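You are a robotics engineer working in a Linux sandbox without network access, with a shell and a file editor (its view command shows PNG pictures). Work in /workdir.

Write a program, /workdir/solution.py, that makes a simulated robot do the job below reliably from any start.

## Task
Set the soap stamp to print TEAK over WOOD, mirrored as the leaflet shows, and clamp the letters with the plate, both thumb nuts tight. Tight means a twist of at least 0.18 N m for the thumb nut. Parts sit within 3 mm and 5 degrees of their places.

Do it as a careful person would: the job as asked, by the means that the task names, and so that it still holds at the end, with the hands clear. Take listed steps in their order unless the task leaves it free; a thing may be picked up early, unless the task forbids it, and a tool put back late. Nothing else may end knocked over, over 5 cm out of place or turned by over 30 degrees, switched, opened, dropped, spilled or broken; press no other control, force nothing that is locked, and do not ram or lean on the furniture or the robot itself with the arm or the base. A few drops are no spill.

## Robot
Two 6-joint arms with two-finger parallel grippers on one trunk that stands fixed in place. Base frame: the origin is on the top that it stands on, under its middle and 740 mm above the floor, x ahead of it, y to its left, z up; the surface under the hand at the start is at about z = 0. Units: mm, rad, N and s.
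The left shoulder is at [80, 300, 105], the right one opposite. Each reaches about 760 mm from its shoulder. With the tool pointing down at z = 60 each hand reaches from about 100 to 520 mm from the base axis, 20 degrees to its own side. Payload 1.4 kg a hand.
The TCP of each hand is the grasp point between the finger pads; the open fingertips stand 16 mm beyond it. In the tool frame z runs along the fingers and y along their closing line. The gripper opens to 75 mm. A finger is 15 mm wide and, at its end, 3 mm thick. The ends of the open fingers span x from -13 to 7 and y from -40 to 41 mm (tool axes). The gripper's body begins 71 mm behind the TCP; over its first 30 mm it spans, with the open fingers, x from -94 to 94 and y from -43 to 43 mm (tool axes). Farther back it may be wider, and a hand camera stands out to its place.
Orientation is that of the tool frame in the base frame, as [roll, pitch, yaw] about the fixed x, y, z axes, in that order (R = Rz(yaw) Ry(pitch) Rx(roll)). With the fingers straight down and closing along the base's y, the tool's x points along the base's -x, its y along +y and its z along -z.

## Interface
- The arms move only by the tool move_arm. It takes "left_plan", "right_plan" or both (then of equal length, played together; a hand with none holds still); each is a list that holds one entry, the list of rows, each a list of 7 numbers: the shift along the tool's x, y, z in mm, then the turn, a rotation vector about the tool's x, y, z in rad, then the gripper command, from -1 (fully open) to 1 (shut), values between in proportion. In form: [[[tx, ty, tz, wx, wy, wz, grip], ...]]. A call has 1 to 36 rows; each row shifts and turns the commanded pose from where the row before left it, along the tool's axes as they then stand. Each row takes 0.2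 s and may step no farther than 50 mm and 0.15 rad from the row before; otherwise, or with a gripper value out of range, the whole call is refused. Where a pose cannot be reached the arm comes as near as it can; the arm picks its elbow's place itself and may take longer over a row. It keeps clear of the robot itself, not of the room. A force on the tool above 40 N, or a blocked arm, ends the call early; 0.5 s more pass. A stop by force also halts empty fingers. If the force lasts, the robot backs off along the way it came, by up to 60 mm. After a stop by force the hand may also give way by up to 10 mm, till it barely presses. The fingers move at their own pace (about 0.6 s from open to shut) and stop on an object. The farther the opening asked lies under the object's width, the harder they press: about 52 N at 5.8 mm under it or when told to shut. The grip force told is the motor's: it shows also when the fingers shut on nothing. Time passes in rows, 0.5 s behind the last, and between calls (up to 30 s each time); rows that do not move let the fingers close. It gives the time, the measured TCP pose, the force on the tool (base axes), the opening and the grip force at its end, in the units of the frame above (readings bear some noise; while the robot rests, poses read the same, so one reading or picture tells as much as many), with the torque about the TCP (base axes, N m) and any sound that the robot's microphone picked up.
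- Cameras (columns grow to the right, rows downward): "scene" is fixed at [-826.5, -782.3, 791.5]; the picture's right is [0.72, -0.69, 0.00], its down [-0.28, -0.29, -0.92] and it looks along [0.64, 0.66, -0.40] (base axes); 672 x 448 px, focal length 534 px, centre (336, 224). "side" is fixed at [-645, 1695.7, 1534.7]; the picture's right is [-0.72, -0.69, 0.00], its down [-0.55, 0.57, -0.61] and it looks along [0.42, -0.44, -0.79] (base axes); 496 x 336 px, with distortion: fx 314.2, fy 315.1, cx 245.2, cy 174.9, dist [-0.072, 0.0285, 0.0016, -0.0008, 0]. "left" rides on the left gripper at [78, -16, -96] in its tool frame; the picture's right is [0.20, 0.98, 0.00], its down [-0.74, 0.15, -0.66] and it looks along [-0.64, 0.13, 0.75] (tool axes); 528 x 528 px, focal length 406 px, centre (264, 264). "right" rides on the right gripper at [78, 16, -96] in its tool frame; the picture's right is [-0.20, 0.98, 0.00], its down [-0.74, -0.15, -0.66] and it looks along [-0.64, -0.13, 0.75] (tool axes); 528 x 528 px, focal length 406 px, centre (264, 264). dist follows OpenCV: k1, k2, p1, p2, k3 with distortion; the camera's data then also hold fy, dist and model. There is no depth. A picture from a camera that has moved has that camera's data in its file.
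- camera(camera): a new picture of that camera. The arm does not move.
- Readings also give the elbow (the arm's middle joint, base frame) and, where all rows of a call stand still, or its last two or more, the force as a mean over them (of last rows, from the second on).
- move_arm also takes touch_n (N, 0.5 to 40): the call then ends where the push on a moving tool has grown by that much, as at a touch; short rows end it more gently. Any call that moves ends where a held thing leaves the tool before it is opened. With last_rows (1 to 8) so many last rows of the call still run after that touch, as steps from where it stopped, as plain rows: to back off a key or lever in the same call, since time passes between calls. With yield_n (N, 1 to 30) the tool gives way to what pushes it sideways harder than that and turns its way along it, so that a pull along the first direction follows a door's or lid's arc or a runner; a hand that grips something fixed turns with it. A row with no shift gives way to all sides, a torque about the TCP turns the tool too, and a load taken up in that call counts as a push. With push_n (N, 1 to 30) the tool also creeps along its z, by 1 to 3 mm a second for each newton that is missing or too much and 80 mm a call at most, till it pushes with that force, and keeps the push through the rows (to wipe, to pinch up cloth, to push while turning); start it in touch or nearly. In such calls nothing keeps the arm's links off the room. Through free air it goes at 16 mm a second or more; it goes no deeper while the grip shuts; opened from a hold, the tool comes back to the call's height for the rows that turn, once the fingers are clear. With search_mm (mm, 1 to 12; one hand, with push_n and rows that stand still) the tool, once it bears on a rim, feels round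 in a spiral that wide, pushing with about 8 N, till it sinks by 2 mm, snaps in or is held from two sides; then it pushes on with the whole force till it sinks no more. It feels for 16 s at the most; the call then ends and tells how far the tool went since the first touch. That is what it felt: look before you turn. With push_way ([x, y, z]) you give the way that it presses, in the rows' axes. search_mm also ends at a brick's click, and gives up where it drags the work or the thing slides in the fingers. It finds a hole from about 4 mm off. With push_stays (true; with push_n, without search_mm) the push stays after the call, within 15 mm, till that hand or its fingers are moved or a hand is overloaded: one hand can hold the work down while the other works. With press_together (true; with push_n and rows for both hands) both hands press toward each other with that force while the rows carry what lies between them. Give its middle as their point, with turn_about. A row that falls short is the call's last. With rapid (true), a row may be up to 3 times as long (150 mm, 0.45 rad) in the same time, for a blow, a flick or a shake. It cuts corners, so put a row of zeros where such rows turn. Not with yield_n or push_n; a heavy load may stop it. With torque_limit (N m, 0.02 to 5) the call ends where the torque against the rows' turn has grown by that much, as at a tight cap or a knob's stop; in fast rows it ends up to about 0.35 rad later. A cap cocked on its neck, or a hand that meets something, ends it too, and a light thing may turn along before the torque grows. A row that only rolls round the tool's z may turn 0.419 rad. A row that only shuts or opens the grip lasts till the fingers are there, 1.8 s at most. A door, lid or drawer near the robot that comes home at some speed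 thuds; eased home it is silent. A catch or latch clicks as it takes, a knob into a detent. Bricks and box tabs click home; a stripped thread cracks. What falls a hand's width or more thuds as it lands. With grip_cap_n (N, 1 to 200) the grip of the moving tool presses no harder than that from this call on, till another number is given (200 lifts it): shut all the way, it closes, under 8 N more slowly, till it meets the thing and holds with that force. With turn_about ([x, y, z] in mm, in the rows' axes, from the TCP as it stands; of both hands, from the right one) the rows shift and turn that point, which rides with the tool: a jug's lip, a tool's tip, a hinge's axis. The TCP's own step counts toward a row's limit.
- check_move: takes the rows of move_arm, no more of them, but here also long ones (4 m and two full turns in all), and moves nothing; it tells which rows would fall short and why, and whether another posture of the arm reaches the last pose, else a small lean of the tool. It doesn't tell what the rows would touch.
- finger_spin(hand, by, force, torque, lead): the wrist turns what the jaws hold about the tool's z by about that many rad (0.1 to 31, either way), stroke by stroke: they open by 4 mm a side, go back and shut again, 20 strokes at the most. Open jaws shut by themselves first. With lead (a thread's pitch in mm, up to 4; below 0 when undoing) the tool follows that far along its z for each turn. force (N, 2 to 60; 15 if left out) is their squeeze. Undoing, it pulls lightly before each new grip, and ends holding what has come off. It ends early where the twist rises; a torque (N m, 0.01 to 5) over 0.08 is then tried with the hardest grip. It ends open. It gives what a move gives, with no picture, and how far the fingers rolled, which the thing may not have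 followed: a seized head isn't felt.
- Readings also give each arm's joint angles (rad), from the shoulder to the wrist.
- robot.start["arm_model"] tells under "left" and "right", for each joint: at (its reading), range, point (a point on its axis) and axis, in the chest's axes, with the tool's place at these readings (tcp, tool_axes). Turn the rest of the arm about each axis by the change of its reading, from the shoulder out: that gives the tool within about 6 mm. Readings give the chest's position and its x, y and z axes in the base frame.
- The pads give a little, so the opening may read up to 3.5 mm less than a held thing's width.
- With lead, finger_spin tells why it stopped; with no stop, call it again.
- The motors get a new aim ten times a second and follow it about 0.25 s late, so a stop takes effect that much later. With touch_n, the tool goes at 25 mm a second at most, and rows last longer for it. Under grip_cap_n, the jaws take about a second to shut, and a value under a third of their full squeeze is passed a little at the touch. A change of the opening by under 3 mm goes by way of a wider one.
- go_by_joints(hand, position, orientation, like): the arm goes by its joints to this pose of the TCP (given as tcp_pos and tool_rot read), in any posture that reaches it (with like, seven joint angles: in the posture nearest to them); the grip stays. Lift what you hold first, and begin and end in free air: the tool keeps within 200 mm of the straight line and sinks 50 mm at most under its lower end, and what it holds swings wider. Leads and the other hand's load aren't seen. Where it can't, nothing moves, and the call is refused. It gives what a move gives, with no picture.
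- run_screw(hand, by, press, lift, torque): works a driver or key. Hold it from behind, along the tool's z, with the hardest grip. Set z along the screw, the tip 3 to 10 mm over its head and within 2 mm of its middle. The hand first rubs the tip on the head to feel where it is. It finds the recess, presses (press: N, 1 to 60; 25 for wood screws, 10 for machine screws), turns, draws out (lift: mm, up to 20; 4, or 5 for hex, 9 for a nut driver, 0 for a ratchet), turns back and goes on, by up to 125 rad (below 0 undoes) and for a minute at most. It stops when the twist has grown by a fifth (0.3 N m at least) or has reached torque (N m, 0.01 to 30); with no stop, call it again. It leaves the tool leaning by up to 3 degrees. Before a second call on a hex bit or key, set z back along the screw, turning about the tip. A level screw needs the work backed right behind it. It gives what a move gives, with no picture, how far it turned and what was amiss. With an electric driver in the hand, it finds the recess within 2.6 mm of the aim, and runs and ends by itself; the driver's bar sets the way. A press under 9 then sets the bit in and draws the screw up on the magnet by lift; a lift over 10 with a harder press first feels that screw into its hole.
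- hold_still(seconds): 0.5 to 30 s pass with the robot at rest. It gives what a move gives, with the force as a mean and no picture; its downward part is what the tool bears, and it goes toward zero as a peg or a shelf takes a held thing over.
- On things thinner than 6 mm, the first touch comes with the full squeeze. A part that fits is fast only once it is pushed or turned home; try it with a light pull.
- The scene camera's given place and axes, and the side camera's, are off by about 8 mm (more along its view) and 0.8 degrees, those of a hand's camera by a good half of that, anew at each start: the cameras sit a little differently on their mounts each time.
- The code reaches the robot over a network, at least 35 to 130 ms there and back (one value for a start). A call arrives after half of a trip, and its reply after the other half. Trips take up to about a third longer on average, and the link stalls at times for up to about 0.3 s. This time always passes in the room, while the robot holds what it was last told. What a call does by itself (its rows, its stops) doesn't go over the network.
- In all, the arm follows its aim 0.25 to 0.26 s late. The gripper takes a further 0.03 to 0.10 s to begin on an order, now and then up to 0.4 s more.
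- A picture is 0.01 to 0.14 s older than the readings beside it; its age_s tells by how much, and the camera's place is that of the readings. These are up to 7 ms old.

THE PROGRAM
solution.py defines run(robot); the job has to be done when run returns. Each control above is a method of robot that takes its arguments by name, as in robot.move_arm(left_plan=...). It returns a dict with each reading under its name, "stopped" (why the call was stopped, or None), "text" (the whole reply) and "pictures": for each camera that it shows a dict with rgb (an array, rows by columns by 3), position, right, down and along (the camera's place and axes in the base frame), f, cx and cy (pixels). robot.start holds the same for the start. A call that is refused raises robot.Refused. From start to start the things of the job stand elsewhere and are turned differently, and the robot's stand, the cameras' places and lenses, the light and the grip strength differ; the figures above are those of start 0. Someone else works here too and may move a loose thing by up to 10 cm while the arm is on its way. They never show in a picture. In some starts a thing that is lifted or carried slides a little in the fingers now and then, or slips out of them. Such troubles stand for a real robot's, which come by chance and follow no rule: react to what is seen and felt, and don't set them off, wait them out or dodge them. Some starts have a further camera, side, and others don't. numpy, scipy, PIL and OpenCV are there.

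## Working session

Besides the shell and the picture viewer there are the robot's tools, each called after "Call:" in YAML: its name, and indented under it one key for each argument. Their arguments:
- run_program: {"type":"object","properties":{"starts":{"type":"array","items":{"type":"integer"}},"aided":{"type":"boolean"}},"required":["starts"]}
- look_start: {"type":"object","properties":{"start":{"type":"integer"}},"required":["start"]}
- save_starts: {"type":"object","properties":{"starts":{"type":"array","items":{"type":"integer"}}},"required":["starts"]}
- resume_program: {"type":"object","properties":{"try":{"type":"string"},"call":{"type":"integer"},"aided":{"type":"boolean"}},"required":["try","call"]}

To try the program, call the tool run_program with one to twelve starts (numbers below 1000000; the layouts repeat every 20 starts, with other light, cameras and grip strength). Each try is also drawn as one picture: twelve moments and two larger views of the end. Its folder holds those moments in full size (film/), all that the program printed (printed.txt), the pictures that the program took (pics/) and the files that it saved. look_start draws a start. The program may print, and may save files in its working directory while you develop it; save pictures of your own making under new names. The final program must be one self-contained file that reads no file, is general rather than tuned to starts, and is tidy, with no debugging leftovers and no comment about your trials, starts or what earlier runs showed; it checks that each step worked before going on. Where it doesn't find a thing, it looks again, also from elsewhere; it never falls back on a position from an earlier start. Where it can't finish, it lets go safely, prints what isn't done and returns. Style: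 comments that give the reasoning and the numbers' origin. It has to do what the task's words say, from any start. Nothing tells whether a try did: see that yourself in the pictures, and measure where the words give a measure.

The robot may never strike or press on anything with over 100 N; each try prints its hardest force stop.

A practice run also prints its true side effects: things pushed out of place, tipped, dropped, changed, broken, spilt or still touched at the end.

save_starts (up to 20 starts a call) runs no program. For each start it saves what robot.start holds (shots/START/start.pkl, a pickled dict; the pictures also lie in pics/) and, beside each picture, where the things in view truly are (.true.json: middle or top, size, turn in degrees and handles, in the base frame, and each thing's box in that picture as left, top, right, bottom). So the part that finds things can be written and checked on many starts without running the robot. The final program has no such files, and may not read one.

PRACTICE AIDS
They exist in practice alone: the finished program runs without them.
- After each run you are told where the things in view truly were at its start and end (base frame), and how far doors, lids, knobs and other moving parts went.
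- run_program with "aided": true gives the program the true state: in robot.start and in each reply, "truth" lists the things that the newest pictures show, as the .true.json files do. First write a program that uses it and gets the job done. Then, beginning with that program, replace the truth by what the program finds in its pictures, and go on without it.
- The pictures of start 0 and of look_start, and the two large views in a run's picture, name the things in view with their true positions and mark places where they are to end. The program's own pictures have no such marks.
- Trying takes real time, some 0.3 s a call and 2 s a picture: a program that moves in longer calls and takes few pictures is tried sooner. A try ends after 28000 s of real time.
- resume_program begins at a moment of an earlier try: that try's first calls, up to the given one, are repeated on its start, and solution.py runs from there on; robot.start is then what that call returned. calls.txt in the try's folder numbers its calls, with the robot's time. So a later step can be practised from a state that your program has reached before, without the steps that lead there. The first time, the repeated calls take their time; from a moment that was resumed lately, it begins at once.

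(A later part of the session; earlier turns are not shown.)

Call:
run_program:
  starts: [40,41,42,43,44,45,46,47,48,49,50,51]
  aided: true

```text
start 40: the program ran to its end; ended at 180 s after 90 calls; force stops 0; side effects: none; picture: runs/019_start40/film.png
truly, at the start (base frame, mm): letter t block middle [346.0, -278.0, 26.0], turned 33.0 degrees; letter e block middle [165.0, 0.0, 9.0], turned -94.0 degrees; letter a block middle [421.0, -383.0, 26.0], turned -78.0 degrees; letter k block middle [336.0, -57.0, 26.0], turned -48.0 degrees; letter w block middle [264.0, 120.0, 26.0], turned 81.0 degrees; letter o block middle [235.0, -161.0, 26.0], turned 84.0 degrees; letter o block middle [452.0, 311.0, 26.0], turned 144.0 degrees; keeper plate middle [282.0, -30.0, 22.0], turned -90.0 degrees; thumb nut middle [345.0, 149.0, 17.0], turned -12.0 degrees; thumb nut middle [291.0, -264.0, 17.0], turned -5.0 degrees; letter n block middle [452.0, -305.0, 26.0], turned -90.0 degrees; letter i block middle [387.0, 245.0, 26.0], turned 90.0 degrees; letter l block middle [452.0, 190.0, 26.0], turned -90.0 degrees; type holder middle [397.0, -30.0, 24.0], turned -90.0 degrees; stamp board middle [367.0, -30.0, 10.0], turned -90.0 degrees; leaflet middle [632.0, -30.0, 133.0], turned -90.0 degrees
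truly, at the end (base frame, mm): letter t block middle [414.0, -57.0, 34.0], turned -90.0 degrees; letter e block middle [166.0, 3.0, 9.0], turned -97.0 degrees; letter a block middle [421.0, -383.0, 26.0], turned -78.0 degrees; letter k block middle [336.0, -57.0, 26.0], turned -48.0 degrees; letter w block middle [264.0, 120.0, 26.0], turned 81.0 degrees; letter o block middle [235.0, -161.0, 26.0], turned 84.0 degrees; letter o block middle [452.0, 311.0, 26.0], turned 145.0 degrees; letter d block middle [307.0, -222.0, 26.0], turned 123.0 degrees; keeper plate middle [282.0, -30.0, 22.0], turned -90.0 degrees; thumb nut middle [345.0, 149.0, 17.0], turned -12.0 degrees; thumb nut middle [291.0, -264.0, 17.0], turned -5.0 degrees; letter i block middle [387.0, 245.0, 26.0], turned 90.0 degrees; letter n block middle [452.0, -305.0, 26.0], turned -90.0 degrees; letter l block middle [452.0, 190.0, 26.0], turned -90.0 degrees; slat middle [147.0, -815.0, 9.0], turned -92.0 degrees; stamp board middle [367.0, -30.0, 10.0], turned -90.0 degrees
Stopped, as there is no free spot to set a part down. Not done: letter E, letter A, letter K, letter W, letter O, letter O, letter D, plate, thumb nut, thumb nut.

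start 41: the program ran to its end; ended at 1515 s after 799 calls; force stops 0; side effects: none; picture: runs/019_start41/film.png
truly, at the start (base frame, mm): letter t block middle [356.0, -193.0, 26.0], turned 103.0 degrees; letter e block middle [295.0, 322.0, 26.0], turned -4.0 degrees; letter a block middle [263.0, -164.0, 26.0], turned -3.0 degrees; letter k block middle [465.0, 237.0, 26.0], turned 164.0 degrees; letter w block middle [258.0, 265.0, 26.0], turned -19.0 degrees; letter o block middle [611.0, -193.0, 17.0], turned 101.0 degrees; letter o block middle [247.0, 190.0, 26.0], turned -82.0 degrees; letter d block middle [511.0, -143.0, 26.0], turned 102.0 degrees; keeper plate middle [282.0, 70.0, 22.0], turned -90.0 degrees; thumb nut middle [344.0, 302.0, 17.0], turned -29.0 degrees; thumb nut middle [426.0, -294.0, 17.0], turned 138.0 degrees; letter i block middle [387.0, 345.0, 26.0], turned 90.0 degrees; letter l block middle [452.0, 290.0, 26.0], turned -90.0 degrees; letter n block middle [452.0, -205.0, 26.0], turned -90.0 degrees; type holder middle [397.0, 70.0, 24.0], turned -90.0 degrees; stamp board middle [367.0, 70.0, 10.0], turned -90.0 degrees
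truly, at the end (base frame, mm): letter t block middle [413.0, 43.0, 34.0], turned -91.0 degrees; letter e block middle [413.0, 61.0, 34.0], turned -91.0 degrees; letter a block middle [414.0, 79.0, 34.0], turned -91.0 degrees; letter k block middle [414.0, 97.0, 34.0], turned -91.0 degrees; letter w block middle [379.0, 44.0, 34.0], turned -91.0 degrees; letter o block middle [380.0, 79.0, 34.0], turned 89.0 degrees; letter o block middle [380.0, 61.0, 34.0], turned -91.0 degrees; letter d block middle [380.0, 98.0, 34.0], turned -90.0 degrees; keeper plate middle [398.0, 70.0, 27.0], turned -91.0 degrees; thumb nut middle [398.0, 144.0, 38.0], turned 122.0 degrees; thumb nut middle [396.0, -4.0, 38.0], turned -30.0 degrees; letter i block middle [387.0, 345.0, 26.0], turned 90.0 degrees; letter l block middle [452.0, 290.0, 26.0], turned -90.0 degrees; slat middle [147.0, -715.0, 9.0], turned -92.0 degrees; letter n block middle [452.0, -205.0, 26.0], turned -90.0 degrees; stamp board middle [367.0, 70.0, 10.0], turned -90.0 degrees

start 42: the program ran to its end; ended at 1068 s after 527 calls; force stops 0; side effects: none; picture: runs/019_start42/film.png
truly, at the start (base frame, mm): letter t block middle [461.0, -146.0, 26.0], turned 44.0 degrees; letter e block middle [558.0, 252.0, 8.0], turned -179.0 degrees; letter a block middle [410.0, -375.0, 26.0], turned -125.0 degrees; letter k block middle [498.0, 174.0, 26.0], turned 134.0 degrees; letter w block middle [494.0, 114.0, 26.0], turned 174.0 degrees; letter o block middle [280.0, -339.0, 26.0], turned 86.0 degrees; letter o block middle [202.0, -52.0, 17.0], turned -130.0 degrees; letter d block middle [185.0, -133.0, 17.0], turned 130.0 degrees; keeper plate middle [282.0, -80.0,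 22.0], turned -90.0 degrees; thumb nut middle [457.0, 292.0, 17.0], turned 3.0 degrees; thumb nut middle [322.0, -388.0, 17.0], turned 45.0 degrees; letter n block middle [452.0, -355.0, 26.0], turned -90.0 degrees; letter i block middle [387.0, 195.0, 26.0], turned 90.0 degrees; letter l block middle [452.0, 140.0, 26.0], turned -90.0 degrees; type holder middle [397.0, -80.0, 24.0], turned -90.0 degrees; stamp board middle [367.0, -80.0, 10.0], turned -90.0 degrees
truly, at the end (base frame, mm): letter t block middle [414.0, -108.0, 34.0], turned -89.0 degrees; letter e block middle [415.0, -90.0, 34.0], turned -90.0 degrees; letter a block middle [415.0, -71.0, 34.0], turned -91.0 degrees; letter k block middle [415.0, -54.0, 34.0], turned -90.0 degrees; letter w block middle [380.0, -108.0, 34.0], turned -90.0 degrees; letter o block middle [381.0, -72.0, 34.0], turned 90.0 degrees; letter o block middle [381.0, -89.0, 34.0], turned -90.0 degrees; letter d block middle [381.0, -54.0, 34.0], turned -91.0 degrees; keeper plate middle [397.0, -81.0, 28.0], turned -90.0 degrees; thumb nut middle [457.0, 292.0, 17.0], turned 3.0 degrees; thumb nut middle [322.0, -388.0, 17.0], turned 45.0 degrees; letter n block middle [452.0, -355.0, 26.0], turned -90.0 degrees; letter i block middle [387.0, 195.0, 26.0], turned 90.0 degrees; letter l block middle [452.0, 140.0, 26.0], turned -90.0 degrees; stamp board middle [367.0, -80.0, 10.0], turned -90.0 degrees; type holder middle [398.0, -80.0, 24.0], turned -90.0 degrees
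truly, parts that move: door lever turns from 0 (shut) to 40 (open) degrees: -0 at the start, -0 to -0 on the way, -0 at the end
Stopped, as no thumb nut is to be found. Not done: plate, thumb nut, thumb nut.

start 43: the program ran to its end; ended at 1040 s after 441 calls; force stops 0; side effects: none; picture: runs/019_start43/film.png
truly, at the start (base frame, mm): letter t block middle [347.0, -255.0, 26.0], turned 160.0 degrees; letter e block middle [205.0, 91.0, 17.0], turned -33.0 degrees; letter a block middle [502.0, 5.0, 26.0], turned -171.0 degrees; letter k block middle [343.0, 227.0, 26.0], turned -103.0 degrees; letter w block middle [462.0, 327.0, 26.0], turned -147.0 degrees; letter o block middle [230.0, -214.0, 26.0], turned -59.0 degrees; letter o block middle [181.0, 47.0, 9.0], turned -100.0 degrees; letter d block middle [291.0, -313.0, 26.0], turned -126.0 degrees; keeper plate middle [282.0, -30.0, 22.0], turned -90.0 degrees; thumb nut middle [205.0, -155.0, 10.0], turned 39.0 degrees; thumb nut middle [149.0, -99.0, 8.0], turned -89.0 degrees; letter n block middle [452.0, -305.0, 26.0], turned -90.0 degrees; letter i block middle [387.0, 245.0, 26.0], turned 90.0 degrees; letter l block middle [452.0, 190.0, 26.0], turned -90.0 degrees; type holder middle [397.0, -30.0, 24.0], turned -90.0 degrees; stamp board middle [367.0, -30.0, 10.0], turned -90.0 degrees
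truly, at the end (base frame, mm): letter t block middle [414.0, -57.0, 34.0], turned -90.0 degrees; letter e block middle [414.0, -39.0, 34.0], turned -90.0 degrees; letter a block middle [414.0, -21.0, 34.0], turned -90.0 degrees; letter o block middle [380.0, -39.0, 34.0], turned -90.0 degrees; letter o block middle [351.0, 65.0, 17.0], turned -9.0 degrees; letter d block middle [291.0, -313.0, 26.0], turned -126.0 degrees; keeper plate middle [282.0, -30.0, 22.0], turned -90.0 degrees; thumb nut middle [205.0, -154.0, 9.0], turned 39.0 degrees; thumb nut middle [149.0, -99.0, 8.0], turned -89.0 degrees; letter i block middle [387.0, 245.0, 26.0], turned 90.0 degrees; letter n block middle [452.0, -305.0, 26.0], turned -90.0 degrees; letter l block middle [452.0, 190.0, 26.0], turned -90.0 degrees; stamp board middle [367.0, -30.0, 10.0], turned -90.0 degrees
truly, parts that move: door lever turns from 0 (shut) to 40 (open) degrees: -0 at the start, -0 to -0 on the way, -0 at the end
Stopped, as no O is to be found. Not done: letter O, letter D, plate, thumb nut, thumb nut.

start 44: the program ran to its end; ended at 998 s after 484 calls; force stops 0; side effects: none; picture: runs/019_start44/film.png
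truly, at the start (base frame, mm): letter t block middle [289.0, -167.0, 26.0], turned 76.0 degrees; letter e block middle [225.0, 29.0, 26.0], turned -62.0 degrees; letter a block middle [363.0, -283.0, 26.0], turned -49.0 degrees; letter k block middle [347.0, 290.0, 26.0], turned -56.0 degrees; letter w block middle [477.0, 425.0, 26.0], turned -52.0 degrees; letter o block middle [459.0, 29.0, 26.0], turned -93.0 degrees; letter o block middle [493.0, -13.0, 26.0], turned 37.0 degrees; letter d block middle [413.0, -227.0, 26.0], turned -170.0 degrees; keeper plate middle [282.0, 70.0, 22.0], turned -90.0 degrees; thumb nut middle [294.0, 287.0, 17.0], turned 36.0 degrees; thumb nut middle [470.0, 162.0, 17.0], turned -9.0 degrees; letter i block middle [387.0, 345.0, 26.0], turned 90.0 degrees; letter l block middle [452.0, 290.0, 26.0], turned -90.0 degrees; letter n block middle [452.0, -205.0, 26.0], turned -90.0 degrees; type holder middle [397.0, 70.0, 24.0], turned -90.0 degrees; stamp board middle [367.0, 70.0, 10.0], turned -90.0 degrees
truly, at the end (base frame, mm): letter t block middle [415.0, 43.0, 34.0], turned -90.0 degrees; letter e block middle [415.0, 61.0, 34.0], turned -90.0 degrees; letter a block middle [415.0, 79.0, 34.0], turned -90.0 degrees; letter k block middle [415.0, 97.0, 34.0], turned -89.0 degrees; letter w block middle [381.0, 43.0, 34.0], turned -91.0 degrees; letter o block middle [381.0, 61.0, 34.0], turned -91.0 degrees; letter o block middle [381.0, 79.0, 34.0], turned 90.0 degrees; letter d block middle [381.0, 97.0, 34.0], turned -90.0 degrees; keeper plate middle [397.0, 69.0, 28.0], turned -90.0 degrees; thumb nut middle [294.0, 287.0, 17.0], turned 36.0 degrees; thumb nut middle [470.0, 162.0, 17.0], turned -9.0 degrees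; letter i block middle [387.0, 345.0, 26.0], turned 90.0 degrees; letter l block middle [452.0, 290.0, 26.0], turned -90.0 degrees; slat middle [147.0, -715.0, 9.0], turned -92.0 degrees; stamp board middle [367.0, 70.0, 10.0], turned -90.0 degrees; type holder middle [398.0, 70.0, 24.0], turned -90.0 degrees
Stopped, as no thumb nut is to be found. Not done: plate, thumb nut, thumb nut.

start 45: the program ran to its end; ended at 759 s after 343 calls; force stops 0; side effects: none; picture: runs/019_start45/film.png
truly, at the start (base frame, mm): letter t block middle [252.0, -217.0, 26.0], turned 147.0 degrees; letter e block middle [199.0, 218.0, 26.0], turned -5.0 degrees; letter a block middle [460.0, -260.0, 26.0], turned 25.0 degrees; letter k block middle [448.0, 45.0, 26.0], turned -60.0 degrees; letter w block middle [311.0, 286.0, 26.0], turned 45.0 degrees; letter o block middle [369.0, -251.0, 26.0], turned 122.0 degrees; letter o block middle [175.0, 51.0, 26.0], turned -61.0 degrees; letter d block middle [319.0, -356.0, 26.0], turned 161.0 degrees; keeper plate middle [232.0, -30.0, 22.0], turned -90.0 degrees; thumb nut middle [172.0, -96.0, 17.0], turned 96.0 degrees; thumb nut middle [422.0, -21.0, 17.0], turned 123.0 degrees; letter n block middle [402.0, -305.0, 26.0], turned -90.0 degrees; letter i block middle [337.0, 245.0, 26.0], turned 90.0 degrees; letter l block middle [402.0, 190.0, 26.0], turned -90.0 degrees; type holder middle [347.0, -30.0, 24.0], turned -90.0 degrees; stamp board middle [317.0, -30.0, 10.0], turned -90.0 degrees
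truly, at the end (base frame, mm): letter t block middle [364.0, -57.0, 34.0], turned -90.0 degrees; letter e block middle [364.0, -39.0, 34.0], turned -90.0 degrees; letter a block middle [364.0, -21.0, 34.0], turned -90.0 degrees; letter k block middle [364.0, -3.0, 34.0], turned -90.0 degrees; letter w block middle [381.0, 196.0, 21.0], turned 15.0 degrees; letter o block middle [369.0, -251.0, 26.0], turned 122.0 degrees; letter o block middle [175.0, 51.0, 26.0], turned -61.0 degrees; letter d block middle [319.0, -356.0, 26.0], turned 161.0 degrees; keeper plate middle [232.0, -30.0, 22.0], turned -90.0 degrees; thumb nut middle [172.0, -96.0, 17.0], turned 96.0 degrees; thumb nut middle [422.0, -21.0, 17.0], turned 123.0 degrees; letter i block middle [337.0, 245.0, 26.0], turned 90.0 degrees; letter n block middle [402.0, -305.0, 26.0], turned -90.0 degrees; letter l block middle [406.0, 192.0, 26.0], turned -107.0 degrees; stamp board middle [317.0, -30.0, 10.0], turned -90.0 degrees; type holder middle [347.0, -30.0, 24.0], turned -90.0 degrees
Stopped, as no W is to be found. Not done: letter W, letter O, letter O, letter D, plate, thumb nut, thumb nut.

start 46: the program ran to its end; ended at 961 s after 477 calls; force stops 0; side effects: none; picture: runs/019_start46/film.png
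truly, at the start (base frame, mm): letter t block middle [474.0, -37.0, 26.0], turned -168.0 degrees; letter e block middle [248.0, 202.0, 26.0], turned 8.0 degrees; letter a block middle [460.0, 133.0, 26.0], turned 12.0 degrees; letter k block middle [226.0, 141.0, 26.0], turned 20.0 degrees; letter w block middle [156.0, -80.0, 17.0], turned 175.0 degrees; letter o block middle [495.0, -301.0, 26.0], turned 160.0 degrees; letter o block middle [273.0, 93.0, 26.0], turned 49.0 degrees; letter d block middle [477.0, -133.0, 26.0], turned 126.0 degrees; keeper plate middle [282.0, -30.0, 22.0], turned -90.0 degrees; thumb nut middle [504.0, 319.0, 17.0], turned 63.0 degrees; thumb nut middle [285.0, -178.0, 17.0], turned -41.0 degrees; letter n block middle [452.0, -305.0, 26.0], turned -90.0 degrees; letter i block middle [387.0, 245.0, 26.0], turned 90.0 degrees; letter l block middle [452.0, 190.0, 26.0], turned -90.0 degrees; type holder middle [397.0, -30.0, 24.0], turned -90.0 degrees; stamp board middle [367.0, -30.0, 10.0], turned -90.0 degrees
truly, at the end (base frame, mm): letter t block middle [414.0, -57.0, 34.0], turned -90.0 degrees; letter e block middle [414.0, -39.0, 34.0], turned -90.0 degrees; letter a block middle [414.0, -21.0, 34.0], turned -90.0 degrees; letter k block middle [414.0, -3.0, 34.0], turned -90.0 degrees; letter w block middle [380.0, -57.0, 34.0], turned -90.0 degrees; letter o block middle [380.0, -21.0, 34.0], turned -91.0 degrees; letter o block middle [380.0, -39.0, 34.0], turned -90.0 degrees; letter d block middle [380.0, -3.0, 34.0], turned -90.0 degrees; keeper plate middle [397.0, -30.0, 28.0], turned -91.0 degrees; thumb nut middle [504.0, 319.0, 17.0], turned 63.0 degrees; thumb nut middle [285.0, -178.0, 17.0], turned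 -41.0 degrees; letter i block middle [387.0, 245.0, 26.0], turned 90.0 degrees; letter n block middle [452.0, -305.0, 26.0], turned -90.0 degrees; letter l block middle [452.0, 190.0, 26.0], turned -90.0 degrees; short divider middle [212.0, -330.0, -270.0], turned -90.0 degrees; stamp board middle [367.0, -30.0, 10.0], turned -90.0 degrees
truly, parts that move: door lever turns from 0 (shut) to 40 (open) degrees: -0 at the start, -0 to -0 on the way, -0 at the end
Stopped, as no thumb nut is to be found. Not done: plate, thumb nut, thumb nut.

start 47: the program ran to its end; ended at 884 s after 409 calls; force stops 0; side effects: none; picture: runs/019_start47/film.png
truly, at the start (base frame, mm): letter t block middle [373.0, -207.0, 26.0], turned 142.0 degrees; letter e block middle [439.0, 183.0, 26.0], turned 99.0 degrees; letter a block middle [414.0, -137.0, 26.0], turned -109.0 degrees; letter k block middle [448.0, -10.0, 26.0], turned -155.0 degrees; letter w block middle [294.0, 282.0, 26.0], turned 153.0 degrees; letter o block middle [273.0, -261.0, 26.0], turned -71.0 degrees; letter o block middle [286.0, 134.0, 26.0], turned -162.0 degrees; letter d block middle [363.0, -348.0, 26.0], turned 5.0 degrees; keeper plate middle [232.0, 20.0, 22.0], turned -90.0 degrees; thumb nut middle [216.0, 237.0, 17.0], turned -59.0 degrees; thumb nut middle [312.0, -341.0, 17.0], turned 53.0 degrees; letter n block middle [402.0, -255.0, 26.0], turned -90.0 degrees; letter l block middle [402.0, 240.0, 26.0], turned -90.0 degrees; letter i block middle [337.0, 295.0, 26.0], turned 90.0 degrees; type holder middle [347.0, 20.0, 24.0], turned -90.0 degrees; stamp board middle [317.0, 20.0, 10.0], turned -90.0 degrees
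truly, at the end (base frame, mm): letter t block middle [364.0, -7.0, 34.0], turned -91.0 degrees; letter e block middle [364.0, 12.0, 34.0], turned -90.0 degrees; letter a block middle [364.0, 29.0, 34.0], turned -90.0 degrees; letter k block middle [364.0, 47.0, 34.0], turned -91.0 degrees; letter w block middle [330.0, -6.0, 34.0], turned -90.0 degrees; letter o block middle [330.0, 29.0, 34.0], turned 90.0 degrees; letter o block middle [330.0, 11.0, 34.0], turned 90.0 degrees; letter d block middle [250.0, 135.0, 18.0], turned -52.0 degrees; keeper plate middle [232.0, 20.0, 22.0], turned -90.0 degrees; thumb nut middle [216.0, 237.0, 17.0], turned -59.0 degrees; thumb nut middle [312.0, -341.0, 17.0], turned 53.0 degrees; letter i block middle [337.0, 295.0, 26.0], turned 90.0 degrees; letter n block middle [402.0, -255.0, 26.0], turned -90.0 degrees; letter l block middle [402.0, 240.0, 26.0], turned -90.0 degrees; slat middle [97.0, -765.0, 9.0], turned -92.0 degrees; stamp board middle [317.0, 20.0, 10.0], turned -90.0 degrees
Stopped, as no D is to be found. Not done: letter D, plate, thumb nut, thumb nut.

start 48: the program ran to its end; ended at 990 s after 461 calls; force stops 0; side effects: none; picture: runs/019_start48/film.png
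truly, at the start (base frame, mm): letter t block middle [171.0, -108.0, 17.0], turned 163.0 degrees; letter e block middle [485.0, 149.0, 26.0], turned -131.0 degrees; letter a block middle [338.0, -277.0, 26.0], turned 50.0 degrees; letter k block middle [459.0, -34.0, 26.0], turned -125.0 degrees; letter o block middle [338.0, -345.0, 26.0], turned 124.0 degrees; letter o block middle [265.0, 100.0, 26.0], turned 167.0 degrees; letter d block middle [356.0, -195.0, 26.0], turned 81.0 degrees; keeper plate middle [282.0, -30.0, 22.0], turned -90.0 degrees; thumb nut middle [435.0, 284.0, 17.0], turned 142.0 degrees; thumb nut middle [206.0, -169.0, 11.0], turned 112.0 degrees; letter n block middle [452.0, -305.0, 26.0], turned -90.0 degrees; letter i block middle [387.0, 245.0, 26.0], turned 90.0 degrees; letter l block middle [452.0, 190.0, 26.0], turned -90.0 degrees; type holder middle [397.0, -30.0, 24.0], turned -90.0 degrees; stamp board middle [367.0, -30.0, 10.0], turned -90.0 degrees; leaflet middle [632.0, -30.0, 133.0], turned -90.0 degrees
truly, at the end (base frame, mm): letter t block middle [414.0, -57.0, 34.0], turned -90.0 degrees; letter e block middle [414.0, -39.0, 34.0], turned -89.0 degrees; letter a block middle [414.0, -21.0, 34.0], turned -90.0 degrees; letter k block middle [414.0, -3.0, 34.0], turned -90.0 degrees; letter o block middle [380.0, -39.0, 34.0], turned -90.0 degrees; letter o block middle [381.0, -21.0, 34.0], turned 90.0 degrees; keeper plate middle [397.0, -29.0, 28.0], turned -90.0 degrees; thumb nut middle [435.0, 284.0, 17.0], turned 142.0 degrees; thumb nut middle [206.0, -170.0, 11.0], turned 113.0 degrees; letter i block middle [387.0, 245.0, 26.0], turned 90.0 degrees; letter n block middle [452.0, -305.0, 26.0],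 turned -90.0 degrees; letter l block middle [452.0, 190.0, 26.0], turned -90.0 degrees; slat middle [147.0, -815.0, 9.0], turned -92.0 degrees; stamp board middle [367.0, -30.0, 10.0], turned -90.0 degrees
truly, parts that move: door lever turns from 0 (shut) to 40 (open) degrees: -0 at the start, -0 to -0 on the way, -0 at the end
Stopped, as no thumb nut is to be found. Not done: plate, thumb nut, thumb nut.

start 49: the program ran to its end; ended at 1305 s after 577 calls; force stops 0; side effects: none; picture: runs/019_start49/film.png
truly, at the start (base frame, mm): letter e block middle [101.0, -53.0, 17.0], turned 120.0 degrees; letter a block middle [173.0, -121.0, 26.0], turned 17.0 degrees; letter k block middle [174.0, 148.0, 26.0], turned 103.0 degrees; letter w block middle [298.0, 203.0, 26.0], turned -178.0 degrees; letter o block middle [244.0, -248.0, 26.0], turned -110.0 degrees; letter o block middle [532.0, 221.0, 17.0], turned 154.0 degrees; letter d block middle [418.0, -45.0, 26.0], turned 57.0 degrees; keeper plate middle [232.0, -30.0, 22.0], turned -90.0 degrees; thumb nut middle [407.0, 112.0, 17.0], turned -115.0 degrees; thumb nut middle [256.0, -329.0, 17.0], turned 63.0 degrees; letter n block middle [402.0, -305.0, 26.0], turned -90.0 degrees; letter i block middle [337.0, 245.0, 26.0], turned 90.0 degrees; letter l block middle [402.0, 190.0, 26.0], turned -90.0 degrees; type holder middle [347.0, -30.0, 24.0], turned -90.0 degrees; stamp board middle [317.0, -30.0, 10.0], turned -90.0 degrees; leaflet middle [582.0, -30.0, 133.0], turned -90.0 degrees
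truly, at the end (base frame, mm): letter t block middle [364.0, -57.0, 34.0], turned -90.0 degrees; letter e block middle [364.0, -39.0, 34.0], turned -90.0 degrees; letter a block middle [364.0, -21.0, 34.0], turned -90.0 degrees; letter k block middle [364.0, -3.0, 34.0], turned -90.0 degrees; letter w block middle [330.0, -57.0, 34.0], turned -89.0 degrees; letter o block middle [330.0, -39.0, 34.0], turned -90.0 degrees; letter o block middle [532.0, 221.0, 17.0], turned 154.0 degrees; letter d block middle [418.0, -45.0, 26.0], turned 57.0 degrees; keeper plate middle [232.0, -30.0, 22.0], turned -90.0 degrees; thumb nut middle [407.0, 112.0, 17.0], turned -115.0 degrees; thumb nut middle [256.0, -329.0, 17.0], turned 63.0 degrees; letter i block middle [337.0, 245.0, 26.0], turned 90.0 degrees; letter n block middle [402.0, -305.0, 26.0], turned -90.0 degrees; letter l block middle [402.0, 190.0, 26.0], turned -90.0 degrees; stamp board middle [317.0, -30.0, 10.0], turned -90.0 degrees; type holder middle [347.0, -30.0, 24.0], turned -90.0 degrees
truly, parts that move: door lever turns from 0 (shut) to 40 (open) degrees: -0 at the start, -0 to -0 on the way, -0 at the end
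Stopped, as it lies otherwise than it seemed to. Not done: letter O, letter D, plate, thumb nut, thumb nut.

start 50: the program ran to its end; ended at 1646 s after 784 calls; force stops 0; side effects: none; picture: runs/019_start50/film.png
truly, at the start (base frame, mm): letter t block middle [364.0, -248.0, 26.0], turned 38.0 degrees; letter e block middle [249.0, -175.0, 17.0], turned 15.0 degrees; letter a block middle [450.0, -266.0, 26.0], turned -59.0 degrees; letter k block middle [190.0, 63.0, 26.0], turned -107.0 degrees; letter w block middle [202.0, 124.0, 26.0], turned -106.0 degrees; letter o block middle [555.0, -310.0, 26.0], turned -96.0 degrees; letter o block middle [405.0, 219.0, 17.0], turned -89.0 degrees; letter d block middle [476.0, 13.0, 26.0], turned 80.0 degrees; keeper plate middle [362.0, -175.0, 22.0], turned -45.0 degrees; thumb nut middle [222.0, -55.0, 17.0], turned 159.0 degrees; thumb nut middle [405.0, -308.0, 17.0], turned -33.0 degrees; stamp board middle [422.0, -115.0, 10.0], turned -45.0 degrees; letter l block middle [327.0, 100.0, 26.0], turned -45.0 degrees; type holder middle [443.0, -94.0, 24.0], turned -45.0 degrees; letter i block middle [242.0, 93.0, 26.0], turned 135.0 degrees; letter n block middle [677.0, -250.0, 26.0], turned -45.0 degrees
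truly, at the end (base frame, mm): letter t block middle [476.0, -100.0, 34.0], turned -45.0 degrees; letter e block middle [463.0, -88.0, 34.0], turned -45.0 degrees; letter a block middle [451.0, -75.0, 34.0], turned -45.0 degrees; letter k block middle [438.0, -62.0, 34.0], turned -45.0 degrees; letter w block middle [452.0, -124.0, 34.0], turned -45.0 degrees; letter o block middle [439.0, -112.0, 34.0], turned 135.0 degrees; letter o block middle [427.0, -99.0, 34.0], turned 135.0 degrees; letter d block middle [414.0, -87.0, 34.0], turned -45.0 degrees; keeper plate middle [445.0, -95.0, 27.0], turned 135.0 degrees; thumb nut middle [392.0, -41.0, 38.0], turned -17.0 degrees; thumb nut middle [497.0, -146.0, 38.0], turned 18.0 degrees; letter i block middle [242.0, 94.0, 26.0], turned 135.0 degrees; door lever middle [114.0, 766.0, 281.0], turned to -0.0 degrees (shut 0.0, open 40.0); letter l block middle [327.0, 101.0, 26.0], turned -45.0 degrees; stamp board middle [422.0, -115.0, 10.0], turned -45.0 degrees; type holder middle [444.0, -94.0, 24.0], turned -45.0 degrees
truly, parts that move: door lever turns from 0 (shut) to 40 (open) degrees: -0 at the start, -0 to -0 on the way, -0 at the end

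start 51: the program ran to its end; ended at 778 s after 368 calls; force stops 0; side effects: none; picture: runs/019_start51/film.png
truly, at the start (base frame, mm): letter t block middle [395.0, -146.0, 26.0], turned 157.0 degrees; letter e block middle [310.0, -50.0, 26.0], turned 63.0 degrees; letter a block middle [369.0, -298.0, 26.0], turned 135.0 degrees; letter k block middle [506.0, 0.0, 26.0], turned -94.0 degrees; letter w block middle [322.0, 314.0, 26.0], turned -139.0 degrees; letter o block middle [436.0, -152.0, 26.0], turned 135.0 degrees; letter o block middle [633.0, 323.0, 17.0], turned -61.0 degrees; letter d block middle [307.0, -145.0, 26.0], turned -99.0 degrees; keeper plate middle [282.0, 70.0, 22.0], turned -90.0 degrees; thumb nut middle [457.0, 361.0, 17.0], turned -161.0 degrees; thumb nut middle [319.0, 198.0, 17.0], turned 160.0 degrees; letter i block middle [387.0, 345.0, 26.0], turned 90.0 degrees; letter l block middle [452.0, 290.0, 26.0], turned -90.0 degrees; letter n block middle [452.0, -205.0, 26.0], turned -90.0 degrees; type holder middle [397.0, 70.0, 24.0], turned -90.0 degrees; stamp board middle [367.0, 70.0, 10.0], turned -90.0 degrees
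truly, at the end (base frame, mm): letter t block middle [415.0, 43.0, 34.0], turned -90.0 degrees; letter e block middle [414.0, 61.0, 34.0], turned -90.0 degrees; letter a block middle [414.0, 78.0, 34.0], turned -90.0 degrees; letter k block middle [415.0, 97.0, 34.0], turned -90.0 degrees; letter w block middle [381.0, 43.0, 34.0], turned -90.0 degrees; letter o block middle [380.0, 61.0, 34.0], turned -91.0 degrees; letter o block middle [633.0, 323.0, 17.0], turned -61.0 degrees; letter d block middle [307.0, -144.0, 26.0], turned -95.0 degrees; keeper plate middle [282.0, 70.0, 22.0], turned -90.0 degrees; thumb nut middle [457.0, 361.0, 17.0], turned -161.0 degrees; thumb nut middle [319.0, 198.0, 17.0], turned 160.0 degrees; letter i block middle [387.0, 345.0, 26.0], turned 90.0 degrees; letter l block middle [452.0, 290.0, 26.0], turned -90.0 degrees; slat middle [147.0, -715.0, 9.0], turned -92.0 degrees; stamp board middle [367.0, 70.0, 10.0], turned -90.0 degrees; type holder middle [397.0, 70.0, 24.0], turned -90.0 degrees
Stopped, as it is not where it was. Not done: letter O, letter D, plate, thumb nut, thumb nut.
```

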